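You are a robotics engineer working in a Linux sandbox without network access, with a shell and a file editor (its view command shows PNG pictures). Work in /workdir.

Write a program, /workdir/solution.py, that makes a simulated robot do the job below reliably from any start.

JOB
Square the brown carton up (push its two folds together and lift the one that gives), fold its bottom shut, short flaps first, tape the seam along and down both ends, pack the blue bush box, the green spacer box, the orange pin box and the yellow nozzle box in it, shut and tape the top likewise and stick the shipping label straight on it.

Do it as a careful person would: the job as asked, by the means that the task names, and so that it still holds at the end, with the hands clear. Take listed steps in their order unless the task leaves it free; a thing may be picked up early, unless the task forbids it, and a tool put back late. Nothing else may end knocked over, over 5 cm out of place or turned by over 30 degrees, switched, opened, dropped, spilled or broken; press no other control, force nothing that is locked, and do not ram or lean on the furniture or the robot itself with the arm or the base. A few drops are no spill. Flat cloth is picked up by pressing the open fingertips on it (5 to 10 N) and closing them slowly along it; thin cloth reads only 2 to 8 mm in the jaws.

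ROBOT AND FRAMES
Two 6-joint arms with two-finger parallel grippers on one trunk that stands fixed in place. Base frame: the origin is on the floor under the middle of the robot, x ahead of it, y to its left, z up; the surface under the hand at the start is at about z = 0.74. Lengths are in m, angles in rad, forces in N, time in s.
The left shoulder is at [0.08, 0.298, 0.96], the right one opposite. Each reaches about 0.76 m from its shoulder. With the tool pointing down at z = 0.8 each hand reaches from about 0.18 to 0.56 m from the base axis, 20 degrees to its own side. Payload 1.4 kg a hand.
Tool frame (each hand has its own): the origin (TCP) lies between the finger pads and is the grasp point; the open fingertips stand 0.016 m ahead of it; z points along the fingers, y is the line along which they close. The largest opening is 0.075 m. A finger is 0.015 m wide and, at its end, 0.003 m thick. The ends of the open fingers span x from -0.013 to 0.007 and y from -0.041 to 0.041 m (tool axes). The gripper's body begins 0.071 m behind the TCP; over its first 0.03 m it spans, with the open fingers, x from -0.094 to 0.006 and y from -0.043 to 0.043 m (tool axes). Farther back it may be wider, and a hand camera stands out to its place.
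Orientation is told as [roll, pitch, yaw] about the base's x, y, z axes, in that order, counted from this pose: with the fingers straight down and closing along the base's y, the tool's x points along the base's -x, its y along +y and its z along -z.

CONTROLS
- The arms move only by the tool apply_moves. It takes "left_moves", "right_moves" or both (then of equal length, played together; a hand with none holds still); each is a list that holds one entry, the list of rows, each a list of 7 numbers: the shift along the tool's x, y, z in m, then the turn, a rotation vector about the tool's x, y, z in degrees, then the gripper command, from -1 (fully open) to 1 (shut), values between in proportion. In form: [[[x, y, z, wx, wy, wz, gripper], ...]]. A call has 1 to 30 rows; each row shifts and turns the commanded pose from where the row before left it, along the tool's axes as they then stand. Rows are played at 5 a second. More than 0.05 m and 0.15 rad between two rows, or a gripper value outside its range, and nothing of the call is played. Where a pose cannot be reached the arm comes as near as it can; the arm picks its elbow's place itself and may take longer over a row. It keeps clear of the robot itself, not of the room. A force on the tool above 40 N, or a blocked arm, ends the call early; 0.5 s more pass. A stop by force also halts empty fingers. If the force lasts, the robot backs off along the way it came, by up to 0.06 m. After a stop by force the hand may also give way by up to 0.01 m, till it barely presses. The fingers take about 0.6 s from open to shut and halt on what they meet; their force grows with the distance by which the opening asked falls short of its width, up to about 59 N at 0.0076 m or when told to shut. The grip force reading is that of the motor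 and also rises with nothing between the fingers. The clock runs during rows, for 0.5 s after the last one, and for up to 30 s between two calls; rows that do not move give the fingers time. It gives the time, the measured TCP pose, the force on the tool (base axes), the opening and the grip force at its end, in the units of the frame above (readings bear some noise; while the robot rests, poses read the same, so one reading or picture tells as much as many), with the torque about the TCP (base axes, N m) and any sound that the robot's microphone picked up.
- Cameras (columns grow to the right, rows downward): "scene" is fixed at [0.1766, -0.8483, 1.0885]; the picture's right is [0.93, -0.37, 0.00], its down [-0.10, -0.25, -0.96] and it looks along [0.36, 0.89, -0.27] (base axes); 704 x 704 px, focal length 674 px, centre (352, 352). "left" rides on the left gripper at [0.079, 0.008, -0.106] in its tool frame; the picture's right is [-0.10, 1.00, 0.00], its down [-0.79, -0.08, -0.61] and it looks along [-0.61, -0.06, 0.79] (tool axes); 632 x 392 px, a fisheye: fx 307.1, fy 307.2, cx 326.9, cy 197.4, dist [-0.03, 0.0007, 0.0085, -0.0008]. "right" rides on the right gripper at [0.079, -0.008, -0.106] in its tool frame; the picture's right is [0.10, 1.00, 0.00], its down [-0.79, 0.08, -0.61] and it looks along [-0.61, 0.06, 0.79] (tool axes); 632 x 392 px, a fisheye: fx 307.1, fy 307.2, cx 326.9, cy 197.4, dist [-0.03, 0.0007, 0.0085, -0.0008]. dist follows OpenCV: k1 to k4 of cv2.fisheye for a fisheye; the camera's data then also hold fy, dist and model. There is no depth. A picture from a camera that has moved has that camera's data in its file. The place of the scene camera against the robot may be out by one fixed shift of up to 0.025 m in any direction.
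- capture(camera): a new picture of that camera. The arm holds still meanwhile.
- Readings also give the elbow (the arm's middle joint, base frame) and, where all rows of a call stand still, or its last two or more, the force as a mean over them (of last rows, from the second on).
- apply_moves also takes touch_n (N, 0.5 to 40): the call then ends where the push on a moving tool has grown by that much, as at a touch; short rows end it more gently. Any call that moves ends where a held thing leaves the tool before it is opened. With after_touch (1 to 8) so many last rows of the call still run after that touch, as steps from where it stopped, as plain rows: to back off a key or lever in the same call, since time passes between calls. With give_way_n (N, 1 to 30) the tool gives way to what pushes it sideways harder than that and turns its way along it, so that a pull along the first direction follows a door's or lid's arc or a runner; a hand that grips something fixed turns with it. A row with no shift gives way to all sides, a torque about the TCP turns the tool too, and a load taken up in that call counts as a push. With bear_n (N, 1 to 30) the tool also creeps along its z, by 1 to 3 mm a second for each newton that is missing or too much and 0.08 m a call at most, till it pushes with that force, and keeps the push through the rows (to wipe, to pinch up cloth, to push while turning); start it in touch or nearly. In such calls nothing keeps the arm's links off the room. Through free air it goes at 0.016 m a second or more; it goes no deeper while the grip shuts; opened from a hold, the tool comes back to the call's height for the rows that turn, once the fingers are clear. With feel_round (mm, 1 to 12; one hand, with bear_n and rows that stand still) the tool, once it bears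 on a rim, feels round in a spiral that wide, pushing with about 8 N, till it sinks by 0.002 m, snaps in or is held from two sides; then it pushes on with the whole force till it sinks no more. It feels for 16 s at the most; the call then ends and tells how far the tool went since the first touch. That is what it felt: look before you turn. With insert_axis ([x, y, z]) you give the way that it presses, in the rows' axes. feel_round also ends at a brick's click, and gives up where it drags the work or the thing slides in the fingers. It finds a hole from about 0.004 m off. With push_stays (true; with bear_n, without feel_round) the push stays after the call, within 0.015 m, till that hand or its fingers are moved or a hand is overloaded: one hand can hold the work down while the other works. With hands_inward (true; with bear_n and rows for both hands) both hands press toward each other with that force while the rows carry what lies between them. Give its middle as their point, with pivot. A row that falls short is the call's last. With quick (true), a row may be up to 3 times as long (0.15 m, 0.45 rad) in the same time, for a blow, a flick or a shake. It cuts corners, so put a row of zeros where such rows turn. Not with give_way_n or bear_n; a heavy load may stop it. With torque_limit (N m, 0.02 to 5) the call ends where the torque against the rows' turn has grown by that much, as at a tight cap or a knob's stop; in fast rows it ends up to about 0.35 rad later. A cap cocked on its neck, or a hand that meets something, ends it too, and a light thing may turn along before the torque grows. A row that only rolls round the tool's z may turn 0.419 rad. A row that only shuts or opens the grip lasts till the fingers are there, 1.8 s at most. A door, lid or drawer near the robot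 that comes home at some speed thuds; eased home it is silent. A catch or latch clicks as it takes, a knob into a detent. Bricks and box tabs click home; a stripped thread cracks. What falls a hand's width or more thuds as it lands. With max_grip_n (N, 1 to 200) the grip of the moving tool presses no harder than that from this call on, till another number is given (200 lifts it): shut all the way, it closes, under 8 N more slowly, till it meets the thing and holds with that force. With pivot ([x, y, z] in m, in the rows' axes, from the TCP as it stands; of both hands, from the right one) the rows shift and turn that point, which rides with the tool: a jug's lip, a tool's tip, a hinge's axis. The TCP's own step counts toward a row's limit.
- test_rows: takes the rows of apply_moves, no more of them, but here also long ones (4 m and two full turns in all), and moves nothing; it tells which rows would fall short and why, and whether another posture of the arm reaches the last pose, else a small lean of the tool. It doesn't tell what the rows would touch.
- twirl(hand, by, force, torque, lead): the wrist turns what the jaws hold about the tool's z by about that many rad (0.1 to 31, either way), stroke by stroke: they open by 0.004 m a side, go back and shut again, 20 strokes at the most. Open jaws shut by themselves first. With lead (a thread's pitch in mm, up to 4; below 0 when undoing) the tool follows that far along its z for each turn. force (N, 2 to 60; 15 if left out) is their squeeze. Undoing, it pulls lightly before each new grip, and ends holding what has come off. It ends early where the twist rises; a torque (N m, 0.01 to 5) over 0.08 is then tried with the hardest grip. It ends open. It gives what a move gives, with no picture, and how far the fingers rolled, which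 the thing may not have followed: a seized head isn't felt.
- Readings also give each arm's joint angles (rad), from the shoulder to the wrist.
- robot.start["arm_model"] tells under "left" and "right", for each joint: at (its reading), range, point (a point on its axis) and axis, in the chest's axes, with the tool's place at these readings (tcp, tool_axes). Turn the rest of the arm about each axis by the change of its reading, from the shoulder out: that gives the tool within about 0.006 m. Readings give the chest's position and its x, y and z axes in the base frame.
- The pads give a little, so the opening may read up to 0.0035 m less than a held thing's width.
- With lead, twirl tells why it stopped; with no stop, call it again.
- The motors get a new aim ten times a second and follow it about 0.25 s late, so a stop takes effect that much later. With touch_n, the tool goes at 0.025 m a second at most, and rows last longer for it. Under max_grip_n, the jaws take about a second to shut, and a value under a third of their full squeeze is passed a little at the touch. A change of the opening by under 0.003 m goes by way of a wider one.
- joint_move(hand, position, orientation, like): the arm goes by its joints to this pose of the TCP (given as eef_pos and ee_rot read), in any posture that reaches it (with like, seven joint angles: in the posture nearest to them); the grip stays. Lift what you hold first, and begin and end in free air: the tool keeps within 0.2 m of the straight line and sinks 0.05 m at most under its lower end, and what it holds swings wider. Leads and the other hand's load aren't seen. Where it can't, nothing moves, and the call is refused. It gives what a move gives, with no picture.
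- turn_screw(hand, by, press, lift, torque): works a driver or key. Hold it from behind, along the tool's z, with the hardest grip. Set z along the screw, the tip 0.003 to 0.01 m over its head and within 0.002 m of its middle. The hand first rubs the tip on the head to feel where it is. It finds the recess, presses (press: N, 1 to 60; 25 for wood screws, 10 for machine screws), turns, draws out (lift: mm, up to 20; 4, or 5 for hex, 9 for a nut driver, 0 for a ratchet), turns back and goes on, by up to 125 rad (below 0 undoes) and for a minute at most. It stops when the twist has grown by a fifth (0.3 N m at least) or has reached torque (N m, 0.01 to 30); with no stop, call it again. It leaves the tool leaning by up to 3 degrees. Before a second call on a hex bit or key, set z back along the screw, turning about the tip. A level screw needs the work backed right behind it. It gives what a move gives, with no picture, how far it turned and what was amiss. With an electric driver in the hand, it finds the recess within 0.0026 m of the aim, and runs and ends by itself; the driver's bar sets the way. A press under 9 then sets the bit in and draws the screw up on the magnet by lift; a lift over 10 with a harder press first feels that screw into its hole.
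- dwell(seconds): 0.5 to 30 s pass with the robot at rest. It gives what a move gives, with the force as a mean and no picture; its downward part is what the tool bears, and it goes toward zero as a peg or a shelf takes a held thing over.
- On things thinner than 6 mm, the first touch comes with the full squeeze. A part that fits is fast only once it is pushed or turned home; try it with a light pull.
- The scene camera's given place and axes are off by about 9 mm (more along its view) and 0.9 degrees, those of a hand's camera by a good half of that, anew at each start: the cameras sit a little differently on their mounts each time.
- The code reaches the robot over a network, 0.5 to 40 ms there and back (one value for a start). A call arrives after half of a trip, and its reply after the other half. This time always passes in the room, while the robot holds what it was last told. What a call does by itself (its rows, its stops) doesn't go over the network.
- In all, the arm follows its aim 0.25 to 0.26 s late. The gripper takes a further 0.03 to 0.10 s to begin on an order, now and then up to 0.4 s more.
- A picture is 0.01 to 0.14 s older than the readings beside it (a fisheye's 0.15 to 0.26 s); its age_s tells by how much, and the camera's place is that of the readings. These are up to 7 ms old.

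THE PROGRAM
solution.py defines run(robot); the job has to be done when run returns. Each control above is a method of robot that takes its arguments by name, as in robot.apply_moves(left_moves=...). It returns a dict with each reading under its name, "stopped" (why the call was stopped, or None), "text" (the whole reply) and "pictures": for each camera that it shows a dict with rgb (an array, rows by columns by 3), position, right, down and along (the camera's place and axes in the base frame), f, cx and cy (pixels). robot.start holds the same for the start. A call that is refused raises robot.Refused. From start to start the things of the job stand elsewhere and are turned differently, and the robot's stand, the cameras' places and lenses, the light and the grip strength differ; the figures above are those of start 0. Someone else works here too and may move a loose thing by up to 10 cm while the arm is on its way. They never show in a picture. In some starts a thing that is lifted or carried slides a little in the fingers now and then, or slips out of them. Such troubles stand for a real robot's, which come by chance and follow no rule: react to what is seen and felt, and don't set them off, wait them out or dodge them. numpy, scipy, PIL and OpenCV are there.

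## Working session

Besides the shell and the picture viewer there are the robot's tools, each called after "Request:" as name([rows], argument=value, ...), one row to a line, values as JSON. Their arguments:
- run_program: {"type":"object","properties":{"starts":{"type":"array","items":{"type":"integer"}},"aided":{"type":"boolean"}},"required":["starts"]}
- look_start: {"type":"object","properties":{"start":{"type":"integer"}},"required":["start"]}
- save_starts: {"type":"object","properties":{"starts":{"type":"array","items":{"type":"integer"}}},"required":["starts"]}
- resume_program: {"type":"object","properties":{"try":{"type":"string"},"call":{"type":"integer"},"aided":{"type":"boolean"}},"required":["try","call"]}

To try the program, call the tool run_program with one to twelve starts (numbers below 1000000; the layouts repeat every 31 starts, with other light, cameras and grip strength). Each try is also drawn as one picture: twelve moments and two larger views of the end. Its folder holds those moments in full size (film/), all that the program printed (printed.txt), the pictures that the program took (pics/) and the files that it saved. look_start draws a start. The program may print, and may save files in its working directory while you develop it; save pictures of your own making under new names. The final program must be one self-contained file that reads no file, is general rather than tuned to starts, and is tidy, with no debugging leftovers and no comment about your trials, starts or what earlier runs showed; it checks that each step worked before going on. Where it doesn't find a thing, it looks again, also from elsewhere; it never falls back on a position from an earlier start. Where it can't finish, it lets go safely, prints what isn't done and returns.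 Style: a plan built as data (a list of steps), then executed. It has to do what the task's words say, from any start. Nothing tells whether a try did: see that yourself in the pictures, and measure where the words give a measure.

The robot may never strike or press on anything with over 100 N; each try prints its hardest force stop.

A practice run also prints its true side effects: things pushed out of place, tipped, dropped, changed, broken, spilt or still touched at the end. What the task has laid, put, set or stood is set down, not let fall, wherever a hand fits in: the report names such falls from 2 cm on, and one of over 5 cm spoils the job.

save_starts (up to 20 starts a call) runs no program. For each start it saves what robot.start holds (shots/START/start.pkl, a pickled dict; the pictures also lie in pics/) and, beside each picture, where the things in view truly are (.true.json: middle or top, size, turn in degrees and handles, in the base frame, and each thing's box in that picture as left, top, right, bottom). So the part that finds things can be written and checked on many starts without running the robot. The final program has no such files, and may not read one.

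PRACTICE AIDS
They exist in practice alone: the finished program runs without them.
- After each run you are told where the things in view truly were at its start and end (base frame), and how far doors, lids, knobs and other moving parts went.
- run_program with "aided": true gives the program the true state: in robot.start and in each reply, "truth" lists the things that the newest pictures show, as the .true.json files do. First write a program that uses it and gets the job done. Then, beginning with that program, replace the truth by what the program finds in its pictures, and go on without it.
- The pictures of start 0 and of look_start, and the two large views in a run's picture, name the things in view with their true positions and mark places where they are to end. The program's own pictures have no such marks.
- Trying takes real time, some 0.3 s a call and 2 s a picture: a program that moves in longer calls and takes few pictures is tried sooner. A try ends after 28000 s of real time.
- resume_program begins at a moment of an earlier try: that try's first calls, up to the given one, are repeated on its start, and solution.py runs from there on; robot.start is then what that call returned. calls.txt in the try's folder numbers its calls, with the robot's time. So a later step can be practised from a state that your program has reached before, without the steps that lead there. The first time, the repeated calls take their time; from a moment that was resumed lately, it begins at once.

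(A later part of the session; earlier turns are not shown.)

```bash
cd /workdir; cat src/d_things.py src/e_poses.py src/f_bench.py
```

```text
BOXES = {"blue": (0.080, 0.050, 0.038), "green": (0.080, 0.045, 0.034),
         "orange": (0.075, 0.040, 0.030), "yellow": (0.070, 0.045, 0.036)}
LONG, SHORT, FLAP, BOARD = 0.24, 0.17, 0.086, 0.0035
HINGE = 0.047
HALF_LONG, HALF_SHORT = LONG / 2 + BOARD, SHORT / 2 + BOARD
HALF_TUBE = HINGE + BOARD + FLAP
HALF_FLAT = 0.207
LABEL = (-0.057, 0.057, -0.038, 0.038)
FEEDER = (-0.027, 0.083, -0.06, 0.06, 0.0, 0.075)
BIN = (-0.118, 0.118, -0.075, 0.075, 0.0, 0.125)
HANDLE = (-0.059, 0.069, -0.009, 0.009, -0.018, 0.013)
HUB, ROLLER = vec(0.13, 0.025, 0.0), vec(0.235, -0.033, 0.0)
GUN_HEIGHT = 0.029
WORKTOP = (0.15, 0.88, -0.85, 0.6)
LOOSE = (0.05, 0.05, 30.0)


def grown(area, margin):
    return tuple(vec(*area[:4]) + margin * vec(-1, 1, -1, 1))


def quads(first, count):
    return [tuple(range(4 * i, 4 * i + 4)) for i in range(first, first + count)]


def finger_shape(hand):
    sections = ((0.016, -0.003, 0.007, 0.0031), (-0.003, -0.019, 0.0042, 0.0081), (-0.04, -0.0424, 0.013, 0.0126))
    corners = np.array([(x, side * (OPENING / 2 + y), z) for side in (-1, 1) for z, back, front, thick in sections
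                        for x, y in ((back, 0), (front, 0), (front, thick))])
    faces = [(0, 1, 2), (9, 10, 11)] + [(i, i + 1, i + 4, i + 3) for i in (0, 1, 3, 4, 9, 10, 12, 13)]
    return Shape(lambda _: corners, [("dark", faces)], (), (), hand)


def flat_shape(values):
    """The flat carton about its middle: the folds run along x, the one that gives lies at -y."""
    profile = ((0.2045, 0.002), (0.2045, 0.005), (0.035, 0.0115), (-0.2065, 0.0115), (-0.2065, 0.008), (-0.035, 0.002))
    corners = np.array([(x, y, z) for x in (-0.1375, 0.1375) for y, z in profile])
    faces = [tuple(range(6)), tuple(range(6, 12))] + [(i, i + 1, i + 7, i + 6) for i in range(4)]
    return Shape(lambda v: placed(*v) @ corners, [("card", faces)], values, LOOSE)


def flat_layers():
    area = (-HALF_TUBE, HALF_TUBE, -HALF_FLAT, HALF_FLAT)
    return [("card", 0.01, 1, area), ("card", 0.01, -0.5, grown(area, 0.04), area)]


def box_area(size):
    return -size[0] / 2, size[0] / 2, -size[1] / 2, size[1] / 2


def box_outline(name, size):
    """Corners and parts of a box; one that lies the right way up shows its white label."""
    corners = np.vstack([block(*box_area(size), 0, size[2]), rectangle(*grown(box_area(size), -0.006), size[2])])
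    return corners, [(name, BLOCK_FACES)] + [("white", quads(2, 1))] * (size == BOXES[name])


def box_shape(name, size, floor, values):
    corners, parts = box_outline(name, size)
    return Shape(lambda v: placed(*v, floor) @ corners, parts, values, LOOSE)


def box_layers(name, size, floor):
    area, z = box_area(size), size[2] + floor - TABLE
    inner = grown(area, -0.007)
    return [(name, z, 2, area, grown(area, -0.006)), (name, z, -1, inner), ("white", z, 0.5, inner),
            (name, z, -0.5, grown(area, 0.02), grown(area, 0.004))]


def gun_corners():
    hub = [HUB + turn(EZ, a) @ vec(0.038, 0, 0.022) for a in range(0, 360, 20)]
    return np.vstack([block(*HANDLE), hub])


GUN_PARTS = [("red", BLOCK_FACES + [tuple(range(8, 26))])]


def gun_shape(values):
    corners = gun_corners()
    return Shape(lambda v: placed(*v, TABLE + GUN_HEIGHT) @ corners, GUN_PARTS, values, LOOSE)


def gun_layers():
    hub = (HUB[0], HUB[0], HUB[1], HUB[1])
    return [("red", 0.045, 1, HANDLE[:4]), ("red", 0.055, 1, grown(hub, 0.028)),
            ("tape", 0.05, 0.5, grown(hub, 0.05), grown(hub, 0.036))]


def feeder_shape(values):
    """The feeder about the middle of its label, whose free end points along -x."""
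    corners = np.vstack([block(*FEEDER), rectangle(*LABEL, FEEDER[5])])
    return Shape(lambda v: placed(*v) @ corners, [("dark", BLOCK_FACES), ("white", quads(2, 1))], values, LOOSE)


def feeder_layers():
    top, on_top = FEEDER[5], (FEEDER[0], *LABEL[1:])
    return [("white", top, 1, LABEL), ("dark", top, 1.5, FEEDER[:4], on_top)]


def bin_layers():
    return [("blue", 0.02, 1, BIN[:4]), ("blue", 0.11, 1, BIN[:4]), ("blue", 0.07, -0.5, grown(BIN, 0.02), BIN[:4])]


def carton_corners(shear, upper, lower):
    """The erected carton about its middle: walls and flaps in the order -x, -y, +x, +y."""
    across = vec(np.sin(np.radians(shear)), np.cos(np.radians(shear)), 0)
    ring = [a * HALF_LONG * EX + b * HALF_SHORT * across for a, b in ((-1, 1), (-1, -1), (1, -1), (1, 1))]
    corners = []
    for i, (a, b) in enumerate(zip(ring, np.roll(ring, -1, 0))):
        along, rise = unit(b - a), (HINGE + BOARD * (i % 2)) * EZ
        inward = np.cross(EZ, along)
        corners += [a - rise, b - rise, b + rise, a + rise]
        a, b = a + BOARD * along, b - BOARD * along
        for end, angle in ((1, np.radians(upper[i])), (-1, np.radians(lower[i]))):
            flap = FLAP * (np.sin(angle) * inward + end * np.cos(angle) * EZ)
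            corners += [p + end * rise for p in (a, b, b + flap, a + flap)]
    return np.array(corners)


def carton_shape(values, resting, height, upper, lower, shear=0.0, shear_spread=5.0, flap_spread=5.0):
    """The carton turned by `resting` with its middle `height` over the table.

    Its numbers are x, y, yaw, the shear and the angles of the four upper and the four lower flaps."""
    def build(v):
        return (placed(*v[:3]) @ Pose(height * EZ, resting)) @ carton_corners(v[3], v[4:8], v[8:])

    spread = (*LOOSE, shear_spread, *np.broadcast_to(flap_spread, 4), 2, 2, 2, 2)
    return Shape(build, [("card", quads(0, 12))], (*values, shear, *upper, *lower), spread)


CRADLE_GAP = 0.036
CLAMP_GAP = 0.05


def cradle(hand, tube, angle=0.0, off=0.0, lean=5.0):
    """The half-open fingers round a fold of the lying carton, whose end walls stand at `angle`.

    `tube` is the middle of the wall on the table; `off` moves the fingers outward."""
    if hand == "left":
        tilt, tip = 30.0, vec(0, LONG / 2 + off, 0.001)
    else:
        tilt, depth = np.interp(angle, (0, 20), (25, 35)), np.interp(angle, (0, 15, 90), (0, 0.009, 0.015))
        slope = max(angle, 90 - tilt)
        fold = vec(0, -LONG / 2 - SHORT * cos(angle) - BOARD * sin(angle), 0.005 + SHORT * sin(angle))
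        tip = fold + vec(0, depth * cos(slope) / sin(slope) - off, -depth)
    axes = turn(EX, -SIDE[hand] * tilt) @ hanging(0, lean + 12 * sin(min(angle, 90)))
    return tube @ fingertip(tip, axes, SIDE[hand] * CRADLE_GAP / 2)


def clamp(hand, middle, half, pitch, slant):
    """Both fingertips on a wall `half` beside `middle`, turned by `pitch` about the line between the hands."""
    inward, ahead = -SIDE[hand] * EY, vec(sin(pitch), 0, -cos(pitch))
    axes = tool_axes(sin(slant) * inward + cos(slant) * ahead, np.cross(ahead, inward))
    return middle @ fingertip(-half * inward, axes)


def watching(hand, target, radius=0.24, z=1.1, aside=0.0):
    """A pose near the shoulder from which the hand's camera sees the target clear of the fingers."""
    place = shoulder(hand) + turn(EZ, bearing(hand, target) + aside) @ vec(radius, 0, z - 0.96)
    yaw = np.degrees(np.arctan2(*(target - place)[1::-1]))
    for lean in range(-10, 80, 2):
        pose = Pose(place, hanging(yaw, lean))
        x, _, along = pose.inv() @ target - CAMERA
        if -x < 0.4 * along and joint_room(hand, pose) > 0.1:
            break
    return pose


def box_grips(size, ways):
    """For each (lean, roll, skew, shift) and either end: its cost, the pose that takes a box and how it then sits."""
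    grips = []
    for (lean, roll, skew, shift), end in product(ways, (0, 180)):
        tip = turn(EZ, end) @ vec(shift + 0.01 * sin(lean), 0, max(0.013, size[2] - 0.02) + 0.006 * sin(lean) ** 2)
        take = fingertip(tip + 0.01 * abs(sin(roll)) * EZ, turn(EZ, end + skew) @ turn(EX, roll) @ hanging(0, lean))
        cost = abs(lean - 22) / 20 + (roll / 12) ** 2 + (skew / 15) ** 2 + (shift / 0.015) ** 2
        grips.append((cost, take, fingertip(tip, hanging(end, lean))))
    return sorted(grips, key=lambda grip: grip[0])


PACKING_WAYS = tuple(product((22, 30), (0, -10, 10, -18, 18), (0, -18, 18), (0, -0.012)))
ANY_WAYS = tuple(product((-10, 5, 22, 35, 45, 52, 57), (0, -10, 10, -20, 20), (0, -20, 20), (0, 0.012, -0.012, -0.022)))


def backed_off(pose, distance):
    """The pose drawn back and up within the plane between the fingers."""
    up = unit(EZ - pose.R[:, 1] * pose.R[2, 1])
    return pose.moved(distance * unit(up - pose.R[:, 2]))


class Block:
    """A cuboid to keep clear of."""

    def __init__(self, pose, bounds):
        self.pose, self.bounds = pose, vec(*bounds)
        self.local = pose.inv()

    def clearance(self, balls):
        at = self.local @ balls[:, :3]
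        beyond = np.maximum(self.bounds[::2] - at, at - self.bounds[1::2])
        return np.min(np.linalg.norm(np.maximum(beyond, 0), axis=1) + np.minimum(beyond.max(1), 0) - balls[:, 3])

    def rim(self):
        """Points round its sides, as balls without size."""
        corners = rectangle(*self.bounds[:5])
        points = np.linspace(corners, np.roll(corners, 1, 0), 4, endpoint=False).reshape(-1, 3) + 0.005 * EZ
        return np.c_[self.pose @ points, np.zeros(len(points))]


def box_block(place, size):
    return Block(place, (*box_area(size), 0, size[2]))


def flat_block(place):
    return Block(place, (-HALF_TUBE, HALF_TUBE, -HALF_FLAT, HALF_FLAT, 0, 0.012))


def standing_block(place, margin=0.0):
    return Block(placed(*place.p[:2], place.yaw), (*grown(box_area((2 * HALF_LONG, 2 * HALF_SHORT)), margin), 0, 0.19))


def tube_of(flat):
    return flat.moved(flat.R @ EY * (HALF_FLAT - LONG / 2 - 0.002))


def flat_of(tube):
    return tube.moved(tube.p - tube_of(tube).p)


class Bench:
    """What is known of the table and the things on it, and where there is room."""

    def __init__(self):
        self.edge = self.end = None
        self.bin = self.feeder = self.gun = self.gun_home = self.flat = None
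        self.boxes, self.sizes = {}, dict(BOXES)
        self.carton = None
        self.squaring = self.work = None

    def obstacles(self, *skip):
        found = {"table": Block(Pose(), (self.edge, 1.5, -1, 1, 0, TABLE - 0.003)),
                 "stand": Block(Pose(), (-0.3, 0.16, -0.4, 0.4, 0, 0.88)),
                 "board": Block(Pose((self.edge + 0.455, 0, TABLE), turn(EY, 25)), (0, 0.1, -0.6, 0.3, 0, 0.4)),
                 "bin": Block(self.bin, BIN), "feeder": Block(self.feeder, FEEDER),
                 "label": Block(self.feeder, (*LABEL, FEEDER[5] - 0.01, FEEDER[5])),
                 "rolls": Block(placed(*self.gun_home.p[:2], 0), (-0.06, 0.22, -0.3, -0.1, 0, 0.05)),
                 "gun": self.gun and Block(self.gun, (HUB[0] - 0.05, 0.19, -0.045, 0.08, 0, 0.058)),
                 "handle": self.gun and Block(self.gun, (HANDLE[0], 0.25, -0.04, 0.01, 0, 0.05)),
                 "carton": self.carton}
        found.update({name: box_block(place, self.sizes[name]) for name, place in self.boxes.items()})
        return [thing for name, thing in found.items() if thing and name not in skip]

    def fixtures(self):
        return self.obstacles("table", "carton", *BOXES)

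    def choose_places(self):
        """Pick where the carton is squared up, and where it is folded, taped and packed."""
        fixed, x = self.fixtures(), max(0.39, self.edge + 0.12)

        def squaring_room(tube):
            hands = [margin(h, cradle(h, tube, off=0.012), CRADLE_GAP, fixed) for h in HANDS]
            hands += [max(margin(h, clamp(h, tube.moved(0.11 * EZ), HALF_LONG + 0.03, 60, slant), CLAMP_GAP, fixed)
                          for slant in (40, 55)) for h in HANDS]
            rims = [chain((-HALF_TUBE, y, z, 0), (HALF_TUBE, y, z, 0), 8)
                    for y, z in ((-0.3, 0.01), (0.12, 0.01), (0.19, 0.07), (0.24, 0.12))]
            swept = carried(tube, np.vstack(rims))
            rooms = np.minimum(hands + [thing.clearance(swept) for thing in fixed], 0.025)
            return rooms.sum() + 3 * rooms.min() - 0.05 * np.hypot(*(tube.p[:2] - (x + 0.02, -0.17))) - 2e-4 * abs(tube.yaw)

        self.squaring = max((placed(x + ahead, y, yaw) for ahead in (-0.02, 0, 0.02) for yaw in (-14, -7, 0, 7)
                             for y in np.arange(-0.24, 0, 0.02)), key=squaring_room)

        def work_room(place):
            rim = standing_block(place).rim() + (0, 0, 0.04, 0)
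            near = min(thing.clearance(rim) for thing in fixed)
            stretch = np.linalg.norm((place.p - shoulder("left"))[:2])
            return min(near, 0.05) - max(stretch - 0.54, 0) - 0.2 * abs(place.p[1] + 0.12) - 0.1 * abs(place.p[0] - x)

        self.work = max((placed(x + ahead, y, -28) for ahead in (-0.01, 0) for y in np.arange(-0.16, -0.04, 0.01)),
                        key=work_room)

    def work_space(self):
        """The room that the carton will sweep."""
        swept = [standing_block(self.work, 0.03)]
        if self.flat:
            goal, stood = flat_of(self.squaring), self.squaring.turned(EZ, -90)
            swept += [flat_block(self.flat.toward(goal, share)) for share in (0.3, 0.6)]
            swept += [flat_block(goal.moved(0.045 * goal.R[:, 1]))]
            swept += [standing_block(stood.toward(self.work, share), 0.015) for share in (0, 0.3, 0.6, 0.8)]
        return swept

    def grasps(self, hand, name, place, ways, obstacles):
        """Yield the ways to take a box, best first: the pose, the gap and how the box then sits."""
        width = self.sizes[name][1]
        for _, take, hold in box_grips(self.sizes[name], ways):
            pose = place @ take
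            if joint_room(hand, pose) > 0.08:
                for gap in (min(OPENING, width + 0.026), width + 0.015):
                    if all(clearance(hand, backed_off(pose, d), gap, obstacles) > 0.003 for d in (0, 0.03, 0.07)):
                        yield pose, gap, hold
                        break

    def well_placed(self, name, place, spare=0.0):
        """Whether a box there is out of the carton's way and can later be taken for packing."""
        rim = box_block(place, self.sizes[name]).rim()
        if min(zone.clearance(rim) for zone in self.work_space()) < spare:
            return False
        obstacles = self.obstacles("carton", name) + [standing_block(self.work, 0.01)]
        return any(self.grasps("left", name, place, PACKING_WAYS[:1] if spare else PACKING_WAYS, obstacles))

    def parking_places(self, name):
        """Yield free places for a box, handiest first."""
        others = self.obstacles("table", name)
        spots = product(np.arange(self.edge + 0.045, 0.62, 0.0125), np.arange(-0.05, self.end - 0.035, 0.0125))
        for x, y in sorted(spots, key=lambda s: np.hypot(s[0] - self.edge - 0.07, s[1] - self.end + 0.04)):
            for yaw in (0, -30, -60):
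                place = placed(x, y, yaw)
                rim = box_block(place, self.sizes[name]).rim()
                if min(thing.clearance(rim) for thing in others) > 0.022 and self.well_placed(name, place, 0.01):
                    yield place

    def relay_places(self):
        """Places on the flat carton where the right hand can leave a box for the left."""
        return [placed(*(self.flat @ vec(x, y, 0))[:2], yaw, TABLE + 0.01)
                for y in (0.14, 0.11) for x in (-0.03, 0.02, 0.07) for yaw in (0, 15, 30)]

    def route_for(self, name, hand):
        """A grasp of the box and a place where that hand can set it down, or None."""
        obstacles = self.obstacles(name)
        places = list(islice(self.parking_places(name), 60)) if hand == "left" else self.relay_places()
        for pose, gap, hold in self.grasps(hand, name, self.boxes[name], ANY_WAYS, obstacles):
            for place in places:
                if all(margin(hand, backed_off(place @ hold, d), self.sizes[name][1] + 0.014, obstacles) > 0.006
                       for d in (0.004, 0.05)):
                    return (pose, gap, hold), place
        return None


def clearance(hand, pose, gap, obstacles, load=None):
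    balls = arm_balls(hand, pose, round(gap, 3))
    if load is not None:
        balls = np.vstack([balls, carried(pose, load)])
    return min(thing.clearance(balls) for thing in obstacles)


def margin(hand, pose, gap, obstacles):
    """The lesser of the clearance and the room in the joints, a radian counting as 0.1 m."""
    return min(0.1 * joint_room(hand, pose), clearance(hand, pose, gap, obstacles))
```

```bash
cd /workdir; cat dev.py; echo ------; cat p1.py; echo ------; cat solution.py; echo ------; cat g.py; echo ------; cat t3.py; echo -----; cat k1.py; echo ----; cat b1.py; cat v.sh; cat mont.py
```

```text
import glob, os, sys, time, pickle
for _f in sorted(glob.glob('/workdir/src/*.py')):
    exec(compile(open(_f).read(), _f, 'exec'))
np.set_printoptions(precision=3,suppress=True,linewidth=170)
class Log:
    def __init__(s,robot,A): s.robot,s.A,s.n=robot,A,0
    def snap(s,cam,tag=''):
        r=s.robot.capture(camera=cam); p=r['pictures'][cam]
        name='%02d_%s%s'%(s.n,cam,tag); s.n+=1
        pickle.dump(dict(pic=p,truth=r.get('truth'),last={k:v for k,v in s.A.last.items() if k not in('pictures','truth')}),open(name+'.pkl','wb'))
        cv2.imwrite(name+'.png',p['rgb'][...,::-1]); s.truth=r.get('truth'); return p
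    def show(s,tag='',hands=HANDS):
        A=s.A; o='%s t=%.0f'%(tag,A.last['t'])
        for h in hands:
            m=A.pose(h); o+=' |%s p%s e%s r%s F%s w%.1f'%(h[0],np.round(m.p*1000).astype(int),np.round((m.p-A.aim[h].p)*1000).astype(int),np.round(np.degrees(rotvec(m.R@A.aim[h].R.T))).astype(int),np.round(A.force(h)).astype(int),A.width(h)*1000)
        print(o,A.last['stopped'] or '')
    def carton(s,tag=''):
        T={x['name']:x for x in s.A.last.get('truth') or []}
        o=tag+' '
        for n,x in T.items():
            if n=='brown carton inside': o+='in%s y%s '%(x['top'],x['yaw'])
            elif n=='brown carton': o+='c%s t%s '%(x['centre'],x['tilt'])
        o+=' '.join('%s=%.0f'%(''.join(w[0] for w in n.split()[2:]),x['now']) for n,x in sorted(T.items()) if 'now' in x)
        print(o)
_play=Arms.play
def _checked(self,legs,**k):
    for leg in legs:
        for h in HANDS:
            if h in leg and joint_room(h,leg[h])<0.0:
                a=leg[h].apart(within_reach(h,leg[h]))
                if a[1]>.1 or a[0]>.006: print('UNREACH',h,leg[h].p,np.round(a,3))
    r=_play(self,legs,**k)
    for l in self.last['text'].split('\n'):
        if not l.startswith(('left_','right_','t:','chest','stops so')) and 'joints allow' not in l: print('   NOTE',l[:200])
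    return r
Arms.play=_checked
def load(f):
    d=pickle.load(open(f,'rb'))
    class R: start=d['last']
    return View(d['pic']),Arms(R),{x['name']:x for x in d['truth'] or []}
def draw(im,v,pts,col=(0,255,0),s=1,closed=False,pose=None):
    pts=np.array(pts,float)
    if closed: pts=np.vstack([pts,pts[:1]])
    P=np.vstack([np.linspace(a,b,12) for a,b in zip(pts[:-1],pts[1:])])
    uv=(v.project(P,pose)+.5)*s-.5
    cv2.polylines(im,[np.round(np.clip(uv,-5000,5000)*8).astype(np.int32)],False,col,1,cv2.LINE_AA,3)
def canvas(v,s=1): return cv2.resize(np.ascontiguousarray(v.rgb[...,::-1]),None,fx=s,fy=s,interpolation=cv2.INTER_CUBIC)
def ang(A,n):
    v=[x['now'] for x in A.last['truth'] if x['name'].endswith(n)]
    return v[0] if v else None
def watch(A,n,ts):
    o=[ang(A,n)]
    for t in ts:
        A.last=A.robot.dwell(seconds=t); o.append(ang(A,n))
    print('watch',n,ts,o)
HIST=[]
_p2=Arms.play
def _logged(self,legs,**k):
    r=_p2(self,legs,**k)
    HIST.append(dict(aim={h:(p.p,p.R) for h,p in self.aim.items()},last={k:v for k,v in self.last.items() if k!='pictures'}))
    pickle.dump(HIST,open('hist.pk','wb')); return r
Arms.play=_logged
def true_carton(A,z=.923):
    T={x['name'][13:]:x for x in A.last['truth'] if x['name'].startswith('brown')}
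    l,r=vec(*T['left wall']['centre']),vec(*T['right wall']['centre']); d=l-r
    return Pose(vec(*((l+r)/2)[:2],z),turn(EZ,wrap(np.degrees(np.arctan2(d[1],d[0])),180)))
def true_carton(A,z=.923):
    T={x['name'][13:]:x for x in A.last['truth'] if x['name'].startswith('brown')}
    if 'inside' in T: return Pose(vec(*T['inside']['top'][:2],z),turn(EZ,wrap(T['inside']['yaw'],180)))
    return Pose(vec(*((vec(*T['']['centre'])+T['back wall']['centre'])/2)[:2],z),turn(EZ,wrap(T['']['yaw'],180)))
------
from dev import *
from tr import start
def offline(d):
    s=int(d.split('start')[1]); fs=sorted(glob.glob(d+'/[01]*.pkl')); D=[pickle.load(open(f,'rb')) for f in fs]
    class R: pass
    R.start=start(s); A=Arms(R); S=Sight(A); T={}
    def views():
        V=[]
        for f,x in zip(fs,D):
            A.last=x['last']; V.append(S.view(f.split('_')[-1][:-4],x['pic'])); T.update({t['name']:t for t in x['truth']})
        return V
    return S,views,T
def overlay(v,shapes,s=1):
    im=canvas(v,s); im[cv2.resize(v.hidden.astype(np.uint8),im.shape[1::-1])>0]//=2
    for sh in shapes:
        C=sh.build(sh.values); C=v.tools[sh.carrier]@C if sh.carrier else C
        for c,F in sh.parts:
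            for f in F: draw(im,v,C[list(f)],s=s,closed=True)
    return im
if __name__=='__main__':
  for d in sorted(glob.glob('runs/043_*')):
    t0=time.time(); S,views,T=offline(d); V=views(); H=[v for v in V if v.name!='scene']
    fing=[finger_shape(h) for h in HANDS]
    S.fit(H,fing,(30,15,6,3),True)
    val,sc=search(H,flat_layers(),WORKTOP,range(-60,61,5)); fl=flat_shape(val); scs=[sc]
    S.fit(V,fing+[fl],(30,15,8,4),True); V=views(); H=[v for v in V if v.name!='scene']; S.fit(V,[fl],(8,4))
    sh={}
    for n in BOXES:
        val,sc=search(H,box_layers(n),WORKTOP,range(0,180,12)); sh[n]=box_shape(n,val); scs.append(sc)
    val,sc=search(H,gun_layers(),WORKTOP,range(-90,91,6)); sh['red']=gun_shape(val); scs.append(sc)
    val,sc=search(H,feeder_layers(),WORKTOP,range(-90,91,8)); sh['shipping']=feeder_shape(val); scs.append(sc)
    b,sc=search(H,bin_layers(),WORKTOP,range(-20,21,10)); scs.append(sc)
    S.fit(V,fing+[fl]+list(sh.values()),(8,4,3),True)
    print(d,'%.1fs'%(time.time()-t0),np.round(scs,2),'bin',np.round(vec(*b[:2])-T['notes bin']['centre'][:2],3),b[2])
    0 and print('  off',np.degrees(S.errors[:6]).round(1),(1000*S.errors[6:9]).round(1),np.degrees(S.errors[12:18]).round(1),(1000*S.errors[18:21]).round(1))
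    c=T['brown carton']; o='  flat %s %.1f a%.2f'%((1000*((fl.place@vec(0,.085,0))[:2]-c['centre'][:2])).round(),wrap(fl.values[2]-c['yaw']-90),fl.agreement)
    for n,x in sh.items():
        t=[t for k,t in T.items() if k.startswith(n)]
        if t: t=t[0]; o+=' |%s %s %.0f a%.2f'%(n[0],(1000*(x.values[:2]-t.get('handles',[t['centre']])[0][:2])).round(),wrap(x.values[2]-t['yaw']-90*(n!='red'),180),x.agreement)
    e=pickle.load(open('anch.pk','rb'))[d][0]; from p2 import anchored
    tf=anchored(T)[0].place; G=tf@fl.place.inv(); K=placed(.42,-.08,-35,.9); o='  '
    for h,P in (('left',K@Pose((-.1,.087,.06),hanging(0,75))),('left',K@Pose((0,.05,0),turn(EX,-50)@hanging(0,20))),('left',Pose((*sh['green'].values[:2],.76),hanging(0,20))),('right',K@Pose((0,-.05,0),turn(EX,50)@hanging(0,20))),('right',K@Pose((0,0,.2),hanging(70,75)))):
        tp=arm_pose(h,arm_posture(h,P)[0]-S.arms.offsets[h]+e[Sight.SLOTS[h]][:6]).p
        o+=' %s'%(1000*(tp-(G@P.p if P.p[2]>.77 else vec(*T['green spacer box']['centre'][:2],.76)))).round()
    print(o)
    if d.endswith('t3'):
        ims=[overlay(V[i],[fl]+list(sh.values())) for i in (2,3,6)]; cv2.imwrite('m.png',np.hstack(ims))
------
import sys; sys.path.insert(0,'/workdir')
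from dev import *
P=lambda x,y,z,yaw=0,lean=0,roll=0:Pose([x,y,z],turn(EX,roll)@hanging(yaw,lean))
S=[(P(.27,.26,1.0),P(.27,-.14,1.0)),(P(.29,.07,1.0,-10),P(.29,-.46,1.0)),
   (P(.42,.2,.98,-75,0),P(.42,-.32,.98,75,0)),(P(.5,.1,.96,-25,20),P(.5,-.2,.96,15,20)),
   (P(.36,.0,.94,60,10),P(.38,-.3,.94,-70,10)),(P(.40,.12,.95,-10,10,-35),P(.40,-.28,.95,0,10,35)),
   (P(.28,.36,1.2,10,65),P(.28,-.28,1.22,10,65))]
def run(robot):
    A=Arms(robot); L=Log(robot,A)
    for l,r in S:
        A.swing(left=l,right=r)
        if l is not S[-1][0]: L.snap('left'); L.snap('right')
    L.snap('scene')
if __name__=='__main__':
    from tr import *
    print([(joint_room('left',l).round(2),joint_room('right',r).round(2)) for l,r in S])
    c=np.array([start(s)['pictures']['scene']['position'] for s in range(31)]); print(c.min(0),c.max(0),c.mean(0))
    c=np.array([start(s)['left_eef_pos']+start(s)['right_eef_pos'] for s in range(31)]); print(c.min(0),c.max(0),c.mean(0))
------
from dev import *
ROL=vec(.235,-.033,0); COM=vec(.10,.01,0)
def gun(p,heading,tilt,side=0):
    t=turn(EZ,heading)@EX; R=np.column_stack([-EZ,-t,np.cross(EZ,t)]); R=turn(t,side)@turn(np.cross(EZ,t),tilt)@R
    return Pose(vec(*p)-R@ROL,R)
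gr=Pose([.035,0,-.008],hanging(0,30))
def roll(K,u,z,tilt,F=(0,0,0),y=0,side=0):
    g=K@gun([u,y,z],180,tilt,side); W=vec(0,0,5.)
    return loaded('right',g@gr,K.R@vec(*F)+W,g@ROL,np.cross(g@COM-g@ROL,W))
def gs(A,K,t=''):
    x=[x for x in A.last['truth'] if 'gun' in x['name']]
    o=''
    if x and 'handles' in x[0]:
        x=x[0]; d=K.R.T@(np.array(x['centre'])-x['handles'][0]); o='T%s '%x['tilt']+'c%s side %.1f tilt %.1f'%(K.inv()@x['centre'],np.degrees(np.arcsin(d[1]/np.linalg.norm(d))),np.degrees(np.arctan2(d[0],-d[2]))-10.4)
    print(t,'roller',K.inv()@((A.pose('right')@gr.inv())@ROL),np.round(K.R.T@A.force('right')),o,A.last['stopped'] or '')
def strad(C,z,u=-.1,lean=55,y=0): return C@fingertip(vec(u,y,z),hanging(0,lean))
def true_gun(A):
    x=[x for x in A.last['truth'] if 'gun' in x['name']][0]; G=A.pose('right')@gr.inv()
    def mk(v): return Pose(G.p+v[:3],Rotation.from_rotvec(v[3:]).as_matrix()@G.R)
    def f(v):
        g=mk(v); r=[(g@vec(.0934,.017,0)-x['centre'])/.0003,[(np.degrees(np.arccos(g.R[2,2]))-x['tilt'])/.3,wrap(g.yaw-x['yaw'])/.3*min(1,3*np.hypot(*g.R[:2,0]))],v[:3]/.01,v[3:]/.03]
        if 'handles' in x: r.append((g.p-x['handles'][0])/.0003)
        return np.concatenate(r)
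    return mk(least_squares(f,np.zeros(6)).x)
def gs(A,K,t=''):
    g=K.inv()@true_gun(A); m=K.inv()@A.pose('right')@gr.inv()
    f=lambda g:'%s side %.1f head %.1f tilt %.0f'%(np.round(1000*(g@ROL)),np.degrees(np.arcsin(g.R[2,2])),np.degrees(np.arcsin(g.R[0,2])),np.degrees(np.arctan2(g.R[0,0],-g.R[2,0])))
    print(t,'read',f(m),'| true',f(g),np.round(K.R.T@A.force('right')),A.last['stopped'] or '')
------
from dev import *
def clamp(h,c,half,phi,sig,cam,yaw=0):
    n=-SIDE[h]*EY; d=vec(np.sin(np.radians(phi)),0,-np.cos(np.radians(phi)))
    z=np.sin(np.radians(sig))*n+np.cos(np.radians(sig))*d
    R=tool_axes(z,np.cross(n,d))
    if R[:,0]@n*cam<0: R=R@turn(EZ,180)
    return Pose(c,turn(EZ,yaw))@fingertip(-n*half,R)
if __name__=='__main__':
  for half,zs in ((.1235,(.83,.91,.88)),(.0885,(.88,.93,.86)),(.0885,(.86,.88,.79))):
    for x,y,yaw in ((.38,-.1,0),(.43,-.1,0),(.43,-.1,-15),(.38,-.15,-20),(.43,0,0)):
      o=''
      for h in HANDS:
        for cam in (1,-1):
          best=max((min(joint_room(h,clamp(h,vec(x,y,z),half,p-45*i,s,cam,yaw)) for i,z in enumerate(zs)),s,p) for s in (55,65,75) for p in range(30,131,10))
          o+=' %s%+d %.2f s%d p%d'%(h[0],cam,*best)
      print(half,zs[0],x,y,yaw,o)
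-----
from g import *
from t3 import clamp
def pin(C,a,lean=75): return C@Pose([-.098,.087,.066],hanging(0,lean)).turned(EX,a,[0,.085,.0035])
def push(C,h,a,u=-0.02,r=.058,roll=50,lean=20,yaw=0):
    s=SIDE[h]; a=np.radians(a); return C@fingertip(vec(u,s*(.085-r*np.sin(a)+.006*np.cos(a)),.0035+r*np.cos(a)+.004*np.sin(a)),turn(EZ,yaw)@turn(EX,-s*roll)@hanging(0,lean))
GR=Pose([.04,0,-.008],hanging(180,-15))
def rooms(x,y,yaw):
    o={}
    def add(k,v): o[k]=min(o.get(k,9),v)
    for z in (.923,.84):
        C=placed(x,y,yaw,z); P=lambda u,z,l,y=-.02:C@fingertip(vec(u,y,z),hanging(0,l))
        add('pin',max(min(joint_room('left',pin(C,a,l)) for a in (0,70)) for l in (60,75)))
        for a in (-20,92):
            for h in HANDS: add('push'+h[0],joint_room(h,push(C,h,a)))
        add('strad',joint_room('left',strad(C,0)))
        for p in (P(-.075,.13,20),P(-.11,-.05,-3)): add('crease',joint_room('right',p))
        for p in (P(.13,.10,30),P(.06,-.006,20)): add('far',joint_room('right',p))
        for u,zz,t in ((.135,-.05,5),(.135,.04,8)): add('tfar',joint_room('right',C@gun([u,0,zz],180,t)@GR))
        add('tmid',joint_room('right',C@gun([-.03,0,.02],180,15)@GR))
        for u,zz,t in ((-.15,.03,55),(-.135,-.06,56)): add('tnear',joint_room('right',C@gun([u,0,zz],180,t)@GR))
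    for h in HANDS: o['flip'+h[0]]=max(min(joint_room(h,clamp(h,vec(x,y,z),.0885,p-45*i,s,1,yaw)) for i,z in enumerate((.876,.93,.84))) for s in (45,55,65) for p in range(40,101,15))
    return o
for yaw in (-20,-35,-50):
  print(yaw,' '.join(rooms(.4,0,0)))
  for x in (.38,.43,.48):
    for y in (-.05,-.12,-.19): print(x,y,' '.join('%5.2f'%v for v in rooms(x,y,yaw).values()))
----
from dev import *
LY=pickle.load(open('layouts.pk','rb'))
LY[24]['gun'][0]=.5; LY[3]['bin'][0]=.57
def bench(s):
    o=LY[s]; B=Bench(); B.edge=o['bin'][0]-.26; B.end=o['bin'][1]+.11; B.bin=placed(*o['bin']); B.feeder=placed(*o['shipping']); B.gun=B.gun_home=placed(*o['gun'])
    B.flat=placed(*o['flat']); B.carton=flat_block(B.flat); B.boxes={n:placed(*o[n]) for n in BOXES}; return B
if __name__=='__main__':
  for s in map(int,sys.argv[1:]):
    t=time.time(); B=bench(s); B.choose_places(); o='%d e%.2f sq%s %d w%s'%(s,B.edge,B.squaring.p[:2].round(2),round(B.squaring.yaw),B.work.p[:2].round(2))
    for _ in range(7):
        todo=[n for n in BOXES if not B.well_placed(n,B.boxes[n])]
        if not todo: break
        for h,n in product(HANDS,todo):
            r=B.route_for(n,h)
            if r: break
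        if not r: o+=' STUCK %s'%[(n,B.boxes[n].p[:2].round(2).tolist()) for n in todo]; break
        g=B.boxes[n].inv()@r[0][0]
        o+=' | %s%s l%.0f r%.0f->%s'%(h[0].upper(),n[0],np.degrees(np.arccos(-r[0][2].R[2,2])),np.degrees(np.arcsin(g.R[2,1])),r[1].p[:2].round(2)); B.boxes[n]=r[1]
    print(o,'%.0fs'%(time.time()-t),flush=True)
#!/bin/bash
# v.sh cols width crop glob... (latest run)
d=$(ls -d /workdir/runs/* | tail -1); [ -n "$RUN" ] && d=$(ls -d /workdir/runs/$RUN*); cd $d
c=$1; w=$2; crop=$3; shift 3; fs=""
for g in "$@"; do for f in $g; do if [[ $f == *scene* && $crop != - ]]; then fs="$fs $f@$crop"; else fs="$fs $f"; fi; done; done
python3 /workdir/mont.py $c $w $fs
import sys,cv2,numpy as np,glob
# usage: mont.py cols width files...
cols=int(sys.argv[1]); w=int(sys.argv[2]); fs=sys.argv[3:]
ims=[]
for f in fs:
    crop=None
    if '@' in f: f,c=f.split('@'); crop=list(map(int,c.split(',')))
    im=cv2.imread(f)
    if crop: im=im[crop[1]:crop[3],crop[0]:crop[2]]
    im=cv2.resize(im,(w,int(im.shape[0]*w/im.shape[1])),interpolation=cv2.INTER_AREA if w<im.shape[1] else cv2.INTER_CUBIC)
    im=(255*(im/255.)**0.75).astype(np.uint8)
    cv2.putText(im,f.split('/')[-1][:-4],(3,14),0,0.5,(0,255,255),1); ims.append(im)
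rows=[]
for i in range(0,len(ims),cols):
    r=ims[i:i+cols]; h=max(x.shape[0] for x in r)
    r=[np.pad(x,((0,h-x.shape[0]),(0,0),(0,0))) for x in r]+[np.zeros((h,w,3),np.uint8)]*(cols-len(r))
    rows.append(np.hstack(r))
cv2.imwrite('/workdir/m.png',np.vstack(rows))
```

View /workdir/start0/pics/000_scene.png

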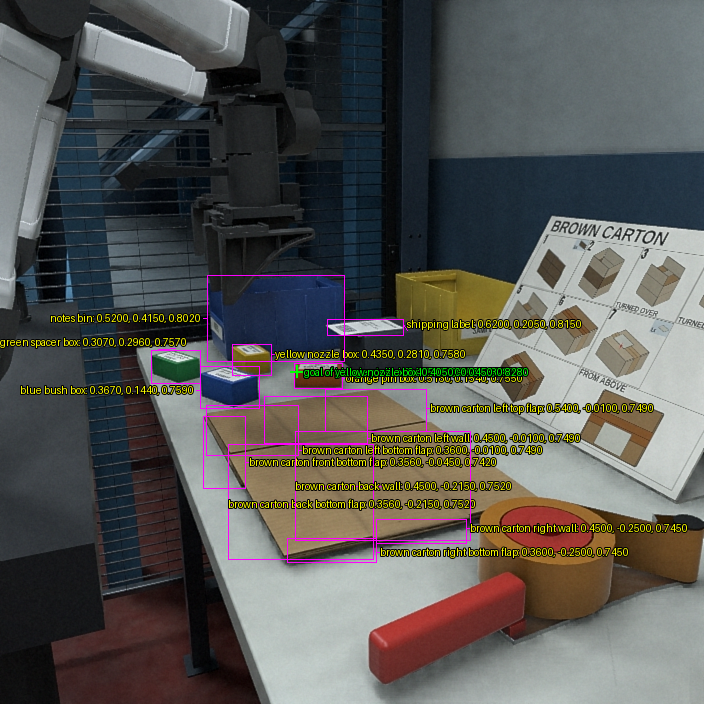

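```bash
cd /workdir; for r in 021 022 030 031 032 033; do echo "=== $r"; cat runs/${r}_*/solution.py; done; tail -25 runs/021_*/printed.txt | cut -c1-220
```

```text
=== 021
import sys; sys.path.insert(0,'/workdir')
from dev import *
X=.445; g=.036
def dirn(a): return vec(0,np.cos(np.radians(a)),np.sin(np.radians(a)))
def cradle(h,P,lo,hi,tilt,lean=2):
    # lo, hi: slope of the two faces below horizontal, going inward
    s=SIDE[h]; R=turn(EX,-s*tilt)@hanging(0,lean)
    u=lambda a:dirn(-a)*vec(0,-s,1)
    lo=max(lo,90-tilt)
    a,b=np.linalg.solve(np.column_stack([-u(lo),u(hi)])[1:],(-s*g*R[:,1])[1:])
    return fingertip(P+u(lo)*max(a-.004,.005),R,s*g/2)
def at(th,ro,H):
    l=vec(X,H,.7435)+.24*dirn(ro); r=vec(X,H,.7435)+.17*dirn(180-th+ro)
    d=unit(r-l)*.005*np.sin(np.radians(min(th,90)))
    return dict(left=cradle('left',l-d,ro,ro-th,np.interp(ro,[0,40,90,135],[30,38,38,30]),np.interp(ro,[0,90,135],[2,10,24])),
                right=cradle('right',r+d,th-ro,-ro,np.interp(ro,[0,60],[25,45])))
def run(robot):
    A=Arms(robot); L=Log(robot,A)
    a=lambda:ang(A,'right wall')
    l=lambda d,z:fingertip(vec(X,.075+d,z),turn(EX,-30)@hanging(0,2),g/2); r=lambda d,z:fingertip(vec(X,-.335-d,z),turn(EX,25)@hanging(0,2),-g/2)
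    A.swing(left=l(.008,.80),right=r(.008,.8),left_gap=g,right_gap=g)
    A.play([dict(left=l(.008,.742),right=r(.008,.746))],speed=.08)
    A.play([dict(left=l(-.010,.740),right=r(-.010,.744),rows=3)],speed=.05); L.show()
    F=22
    A.play([dict(left=loaded('left',l(-.005,.743),vec(0,-F,0)),right=loaded('right',r(-.005,z),vec(0,F,0)),rows=2) for z in (.748,.748,.775)],speed=.08); L.show(str(a()))
    if a()<4: return
    for ps in ([(25,0,-.165),(40,10,-.15)],[(55,35,-.10)],[(70,62,-.06)],[(85,83,-.02)]):
        legs=[at(*p) for p in ps]
        for leg in legs:
            z=(leg['right']@vec(0,-g/2,.016))[2]; leg['right']=leg['right'].moved([0,0,max(0,.743-z)])
        A.play(legs,speed=.1); L.show(); L.carton(); L.snap('scene')
    for t in (105,120,135,150):
        A.go('left',at(t,t,-.02)['left'],speed=.08); L.show(str(a()),['left']); 
        if t==105: L.snap('scene');A.go('right',A.aim['right'].moved([0,-.04,.005]),A.aim['right'].moved([0,-.2,.12]))
    L.snap('scene');L.carton()
    for t in (120,100,85):
        A.go('left',at(t,t,-.02)['left'].moved([0,.01,.01]),speed=.08); L.show(str(a()),['left'])
    A.go('left',A.aim['left'].moved([0,.1,.04])); watch(A,'right wall',[1,1,2,4]); L.carton(); L.snap('scene')
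if __name__=='__main__':
    for p in [(30,0,-.165),(45,20,-.15),(60,55,-.10),(75,75,-.06),(90,90,-.02),(120,120,-.02),(135,135,-.02),(150,150,-.02)]:
        print(p,[(x.p,joint_room(h,x).round(2)) for h,x in at(*p).items()])
=== 022
import sys; sys.path.insert(0,'/workdir')
from t3 import *
def both(c,half,rot,yaw,F=0):
    o={}
    for h in HANDS:
        P=clamp(h,vec(*c),half,70-rot,60,1,yaw)
        o[h]=loaded(h,P,turn(EZ,yaw)@EY*-SIDE[h]*F) if F else P
    return o
def run(robot):
    A=Arms(robot); L=Log(robot,A)
    c=(.445,-.093,.835)
    A.go('right',A.aim['right'].moved([-.03,-.25,.05]))
    A.swing(**both((.445,-.093,.92),.17,0,-5),left_gap=.05,right_gap=.05)
    A.play([both(c,.16,0,-3),both(c,.12,0,-3)],speed=.08); L.show(); L.carton()
    A.play([both(c,.12,0,-3,8)],speed=.05); L.show(); L.carton(); L.snap('scene')
    A.play([both((.42,-.1,.90),.12,15,-12,8),both((.42,-.1,.93),.12,30,-15,8),both((.42,-.1,.93),.12,45,-15,8)],speed=.1); L.show(); L.carton(); L.snap('scene')
    A.play([both((.42,-.1,z),.12,r,-15,8) for r,z in ((60,.93),(75,.92),(90,.90))],speed=.1); L.show(); L.carton(); L.snap('scene')
    A.play([both((.42,-.1,.876),.12,90,-15,8)],speed=.05); L.show(); L.carton()
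    A.play([both((.42,-.1,.876),.12,90,-15),both((.42,-.1,.876),.15,90,-15)],speed=.08); L.carton(); L.snap('scene')
    watch(A,'right wall',[1,3])
=== 030
import sys; sys.path.insert(0,'/workdir')
from dev import *
C=Pose([.409,-.135,.923],turn(EZ,-8))
def pin(a,lean=60): return C@Pose([-.098,.087,.066],hanging(0,lean)).turned(EX,a,[0,.085,.0035])
P=lambda u,z,l,y=-.02:C@fingertip(vec(u,y,z),hanging(0,l))
def run(robot):
    A=Arms(robot); L=Log(robot,A); a=lambda:ang(A,'right bottom flap')
    A.swing(left=pin(0).ahead(-.06),left_gap=.04,right=P(-.075,.13,20),right_gap=0)
    A.play([dict(left=pin(0)),dict(left_gap=0,rows=3)],speed=.1); L.carton()
    A.go('right',P(-.075,.04,5),P(-.08,-.02,3),P(-.09,-.045,0),speed=.1); L.show(str(a()),['right']); L.snap('scene')
    for F in (0,4,8,14):
        A.go('right',loaded('right',P(-.11,-.05,-3),C.R@vec(-F,0,0)),speed=.05); L.show(str(a()),['right'])
    L.snap('scene')
    A.go('right',P(-.09,-.045,0),P(-.07,-.02,3),P(-.075,.06,10)); L.carton('rest')
    L.snap('scene')
if __name__=='__main__':
    for l in (50,60,70,80): print(l,[joint_room('left',pin(a,l)).round(2) for a in (0,20,40,65)],[joint_room('left',pin(a,l).moved([0,0,-.085])).round(2) for a in (0,20,40,65)])
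    print([joint_room('right',x) for x in (P(-.075,.13,20),P(-.075,.04,5),P(-.11,-.05,-3))])
=== 031
import sys; sys.path.insert(0,'/workdir')
from dev import *
C=Pose([.404,-.129,.923],turn(EZ,-9))
def pin(a,lean=75): return C@Pose([-.098,.087,.066],hanging(0,lean)).turned(EX,a,[0,.085,.0035])
P=lambda u,z,l,y=-.03:C@fingertip(vec(u,y,z),hanging(0,l))
def push(a,u=0.03,r=.06):
    a=np.radians(a); return C@fingertip(vec(u,-.085+r*np.sin(a)-.006*np.cos(a),.0035+r*np.cos(a)+.004*np.sin(a)),turn(EX,25)@hanging(0,20))
def run(robot):
    A=Arms(robot); L=Log(robot,A); A.gap['right']=0
    A.play([dict(left_gap=.02,rows=2),dict(left=pin(0),right=P(.06,.07,20)),dict(left_gap=0,rows=3),dict(right=P(.06,-.006,20))],speed=.1); L.carton()
    for a in (20,35):
        A.go('left',pin(a-8),pin(a),speed=.1); L.carton(); L.show()
    L.snap('scene')
    A.play([dict(right=P(.06,.12,25)),dict(left=pin(50)),dict(left=pin(65),right=P(.03,.13,25,-.12))]); L.carton(); L.show()
    A.go('right',push(-20),push(0),push(20),push(45),push(70),push(90),speed=.1); L.carton(); L.show()
    L.snap('scene');L.snap('left')
if __name__=='__main__':
    print([joint_room('left',pin(a)).round(2) for a in (0,20,40,65,80,90)])
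    print([joint_room('right',x) for x in (P(.06,.07,20),P(.06,.12,25),P(.03,.13,25,-.12),push(-20),push(90))])
=== 032
import sys; sys.path.insert(0,'/workdir')
from dev import *
C=Pose([.404,-.129,.923],turn(EZ,-9))
def pin(a,lean=75): return C@Pose([-.098,.087,.066],hanging(0,lean)).turned(EX,a,[0,.085,.0035])
def push(C,h,a,u=-0.02,r=.058):
    s=SIDE[h]; a=np.radians(a); return C@fingertip(vec(u,s*(.085-r*np.sin(a)+.006*np.cos(a)),.0035+r*np.cos(a)+.004*np.sin(a)),turn(EX,-s*50)@hanging(0,20))
def strad(C,z,u=-.1,lean=45): return C@fingertip(vec(u,0,z),hanging(0,lean))
def run(robot):
    A=Arms(robot); L=Log(robot,A); A.gap['right']=0; A.gap['left']=0
    A.go('left',pin(75),pin(85),speed=.1); L.carton()
    A.play([dict(left=pin(65)),dict(left=pin(48)),dict(left_gap=.03,rows=2),dict(left=pin(48).ahead(-.06))],speed=.1); L.carton()
    K=true_carton(A); print(K.p,K.yaw)
    A.go('left',pin(0,60).ahead(-.06).moved([0,.06,.03]),gap=0)
    A.swing(left=push(K,'left',-20),right=push(K,'right',-20).moved([0,0,.06]))
    A.play([dict(left=push(K,'left',a),right=push(K,'right',b)) for a,b in ((10,-20),(40,0),(55,20),(65,45),(78,70),(92,92))],speed=.1); L.carton(); L.show()
    L.snap('scene')
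    A.play([{h:push(K,h,a) for h in HANDS} for a in (60,30,0)]); L.carton()
    K=true_carton(A); print(K.p,K.yaw)
    A.play([dict(left=push(K,'left',0).moved([0,0,.06]),right=push(K,'right',0).moved([0,-.05,.06]))])
    A.swing(left=strad(K,.09),left_gap=.075,right=Pose([.40,-.46,.9],hanging(10,30)),right_gap=.06)
    A.go('left',strad(K,.002),speed=.08); L.carton(); L.show()
    A.go('left',loaded('left',strad(K,.005),vec(0,0,-10)),speed=.08); L.carton(); L.show()
    K=true_carton(A); print(K.p,K.yaw)
    L.snap('scene');L.snap('left');L.snap('right')
if __name__=='__main__':
    print([[joint_room(h,push(C,h,a)).round(2) for a in (-20,40,90)] for h in HANDS])
    print([joint_room('left',strad(C,z)).round(2) for z in (0.09,0,-.086)])
=== 033
import sys; sys.path.insert(0,'/workdir')
from dev import *
def push(C,h,a,u=-0.02,r=.058):
    s=SIDE[h]; a=np.radians(a); return C@fingertip(vec(u,s*(.085-r*np.sin(a)+.006*np.cos(a)),.0035+r*np.cos(a)+.004*np.sin(a)),turn(EX,-s*50)@hanging(0,20))
def strad(C,z,u=-.1,lean=55,y=0): return C@fingertip(vec(u,y,z),hanging(0,lean))
ROL=vec(.235,-.033,0)
def gun(p,heading,tilt,side=0):
    t=turn(EZ,heading)@EX; R=np.column_stack([-EZ,-t,np.cross(EZ,t)]); R=turn(t,side)@turn(np.cross(EZ,t),tilt)@R
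    return Pose(vec(*p)-R@ROL,R)
gr=Pose([.035,0,-.008],hanging(0,30))
G=Pose([.385,-.489,.769],turn(EZ,10))
def run(robot):
    A=Arms(robot); L=Log(robot,A); A.gap['right']=0; A.gap['left']=0
    K=true_carton(A); print(K.p,K.yaw)
    A.play([{h:loaded(h,push(K,h,92),vec(0,0,-12)) for h in HANDS}],speed=.05); L.carton(); L.show()
    A.go('left',push(K,'left',60),push(K,'left',30),push(K,'left',30).moved([0,0,.06]))
    A.swing(left=strad(K,.11,y=.02),left_gap=.075)
    A.go('left',strad(K,.05,y=.015),strad(K,.002),loaded('left',strad(K,.003),vec(0,0,-14)),speed=.08); L.carton(); L.show()
    A.go('right',push(K,'right',80),push(K,'right',30).moved([0,-.03,.03])); L.carton()
    L.snap('scene');L.snap('left')
    A.swing(right=(G@gr).moved([0,0,.12]),right_gap=.06)
    A.play([dict(right=G@gr),dict(right_gap=0,rows=5),dict(right=(G@gr).moved([0,0,.2]))],speed=.12); L.show()
if __name__=='__main__':
    K=Pose([.403,-.134,.923],turn(EZ,-8))
    for u,z in ((.14,-.05),(.14,0),(.12,.02),(.06,.02),(0,.02),(-.06,.02),(-.12,.02),(-.136,-.05)):
        print(u,z,[t for t in range(-60,91,5) if joint_room('right',K@gun([u,0,z],180,t,4)@gr)>0.02])
 t=5 |l p[443  61 764] e[0 4 2] r[1 0 0] F[-4  3  3] w36.1 |r p[ 443 -318  765] e[ 0 -3 -1] r[-1  0  1] F[ 2 -2  0] w36.1 
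13.3 t=7 |l p[446  55 770] e[ -1  40 -27] r[13  0  1] F[-1 17  0] w37.3 |r p[ 440 -311  799] e[  7 -44 -26] r[-13  -4   4] F[  0 -17   1] w37.2 
 t=9 |l p[442  84 801] e[ 0  4 -3] r[2 0 0] F[ 3  1 -2] w36.1 |r p[ 443 -294  842] e[ 0 -6 -3] r[-2  0  0] F[ 2 -3 -1] w36.1 
 c[0.452, -0.021, 0.782] t11 in[0.423, -0.013, 0.875] y-91.0 bbf=0 bw=174 fbf=0 lbf=0 ltf=0 lw=6 rbf=-0 rtf=0 rw=6
 t=10 |l p[442 103 892] e[ 0 12 -8] r[4 0 1] F[-2  5 -1] w36.4 |r p[ 447 -271  812] e[  4 -15  -8] r[-5 -1  1] F[ 0 -6 -1] w36.5 
 c[0.454, 0.001, 0.837] t14 in[0.422, -0.018, 0.927] y-90.0 bbf=0 bw=174 fbf=0 lbf=0 ltf=0 lw=6 rbf=-0 rtf=-0 rw=6
 t=12 |l p[440  72 954] e[ -1  28 -14] r[8 0 1] F[-2 14  4] w36.8 |r p[ 449 -259  766] e[  7 -32 -19] r[-10  -3   2] F[  2 -18   1] w37.1 
 c[0.455, -0.013, 0.871] t28 in[0.411, -0.055, 0.948] y-89.0 bbf=-1 btf=-0 bw=178 lbf=0 ltf=0 lw=2 rbf=1 rtf=-0 rw=2
   NOTE heard: thud
   NOTE stopped in row 3 (right hand): the force on the tool passed its limit at 44 N (the readings are from after the stop); the commanded pose is now the measured one
 t=13 |l p[441  76 955] e[0 0 0] r[0 0 0] F[2 0 1] w36.0 |r p[ 450 -257  764] e[0 0 0] r[0 0 0] F[ 1 -1  1] w37.1 stopped in row 3 (right hand): the force on the tool passed its limit at 44 N (the readings are from after
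 c[0.455, 0.022, 0.769] t7 in[0.412, 0.011, 0.856] y-88.0 bbf=-0 btf=-1 bw=178 lbf=0 lw=2 rbf=1 rtf=1 rw=2
2.0 t=16 |l p[439 -86 995] e[ 0 -5  9] r[-2  0  0] F[-1  1  0] w36.0 
UNREACH right [ 0.45  -0.457  0.884] (array([-0.531,  1.111,  0.616,  1.669,  1.037, -0.644]), np.float64(-0.13255489846395485))
   NOTE right hand out of reach, approached as far as the arm can: row 7 (row 7: joint 4 at its end (1 is at the shoulder); short by 0.019 m and 0.0 rad)
2.0 t=19 |l p[ 441 -142  974] e[ 3 -6 12] r[-2  0  0] F[ 3 -3  1] w36.0 
2.0 t=20 |l p[ 438 -191  937] e[ 2 -7 13] r[-2  0  0] F[-4  4 -2] w36.0 
2.0 t=22 |l p[ 439 -220  888] e[ 2 -9 15] r[-2  0  0] F[-4  5 -1] w36.0 
 c[0.455, 0.024, 0.769] t7 in[0.412, 0.013, 0.856] y-88.0 bbf=-0 btf=-1 bw=178 fbf=0 rbf=1 rtf=1 rw=2
2.0 t=24 |l p[ 441 -132  983] e[ 3 -5 10] r[-2  0  0] F[ 5 -6  1] w36.0 
None t=26 |l p[ 444  -57 1006] e[ 4 -6  7] r[-2  0  0] F[ 2 -2  1] w36.0 
None t=27 |l p[ 442    3 1006] e[ 2 -5  4] r[-2  0  0] F[ 2 -2  1] w36.0 
watch right wall [1, 1, 2, 4] [2.0, 2.0, 2.0, 2.0, 2.0]
 c[0.455, 0.024, 0.769] t7 in[0.412, 0.013, 0.856] y-88.0 fbf=0 lbf=0 ltf=0 lw=2 rbf=1 rw=2
```

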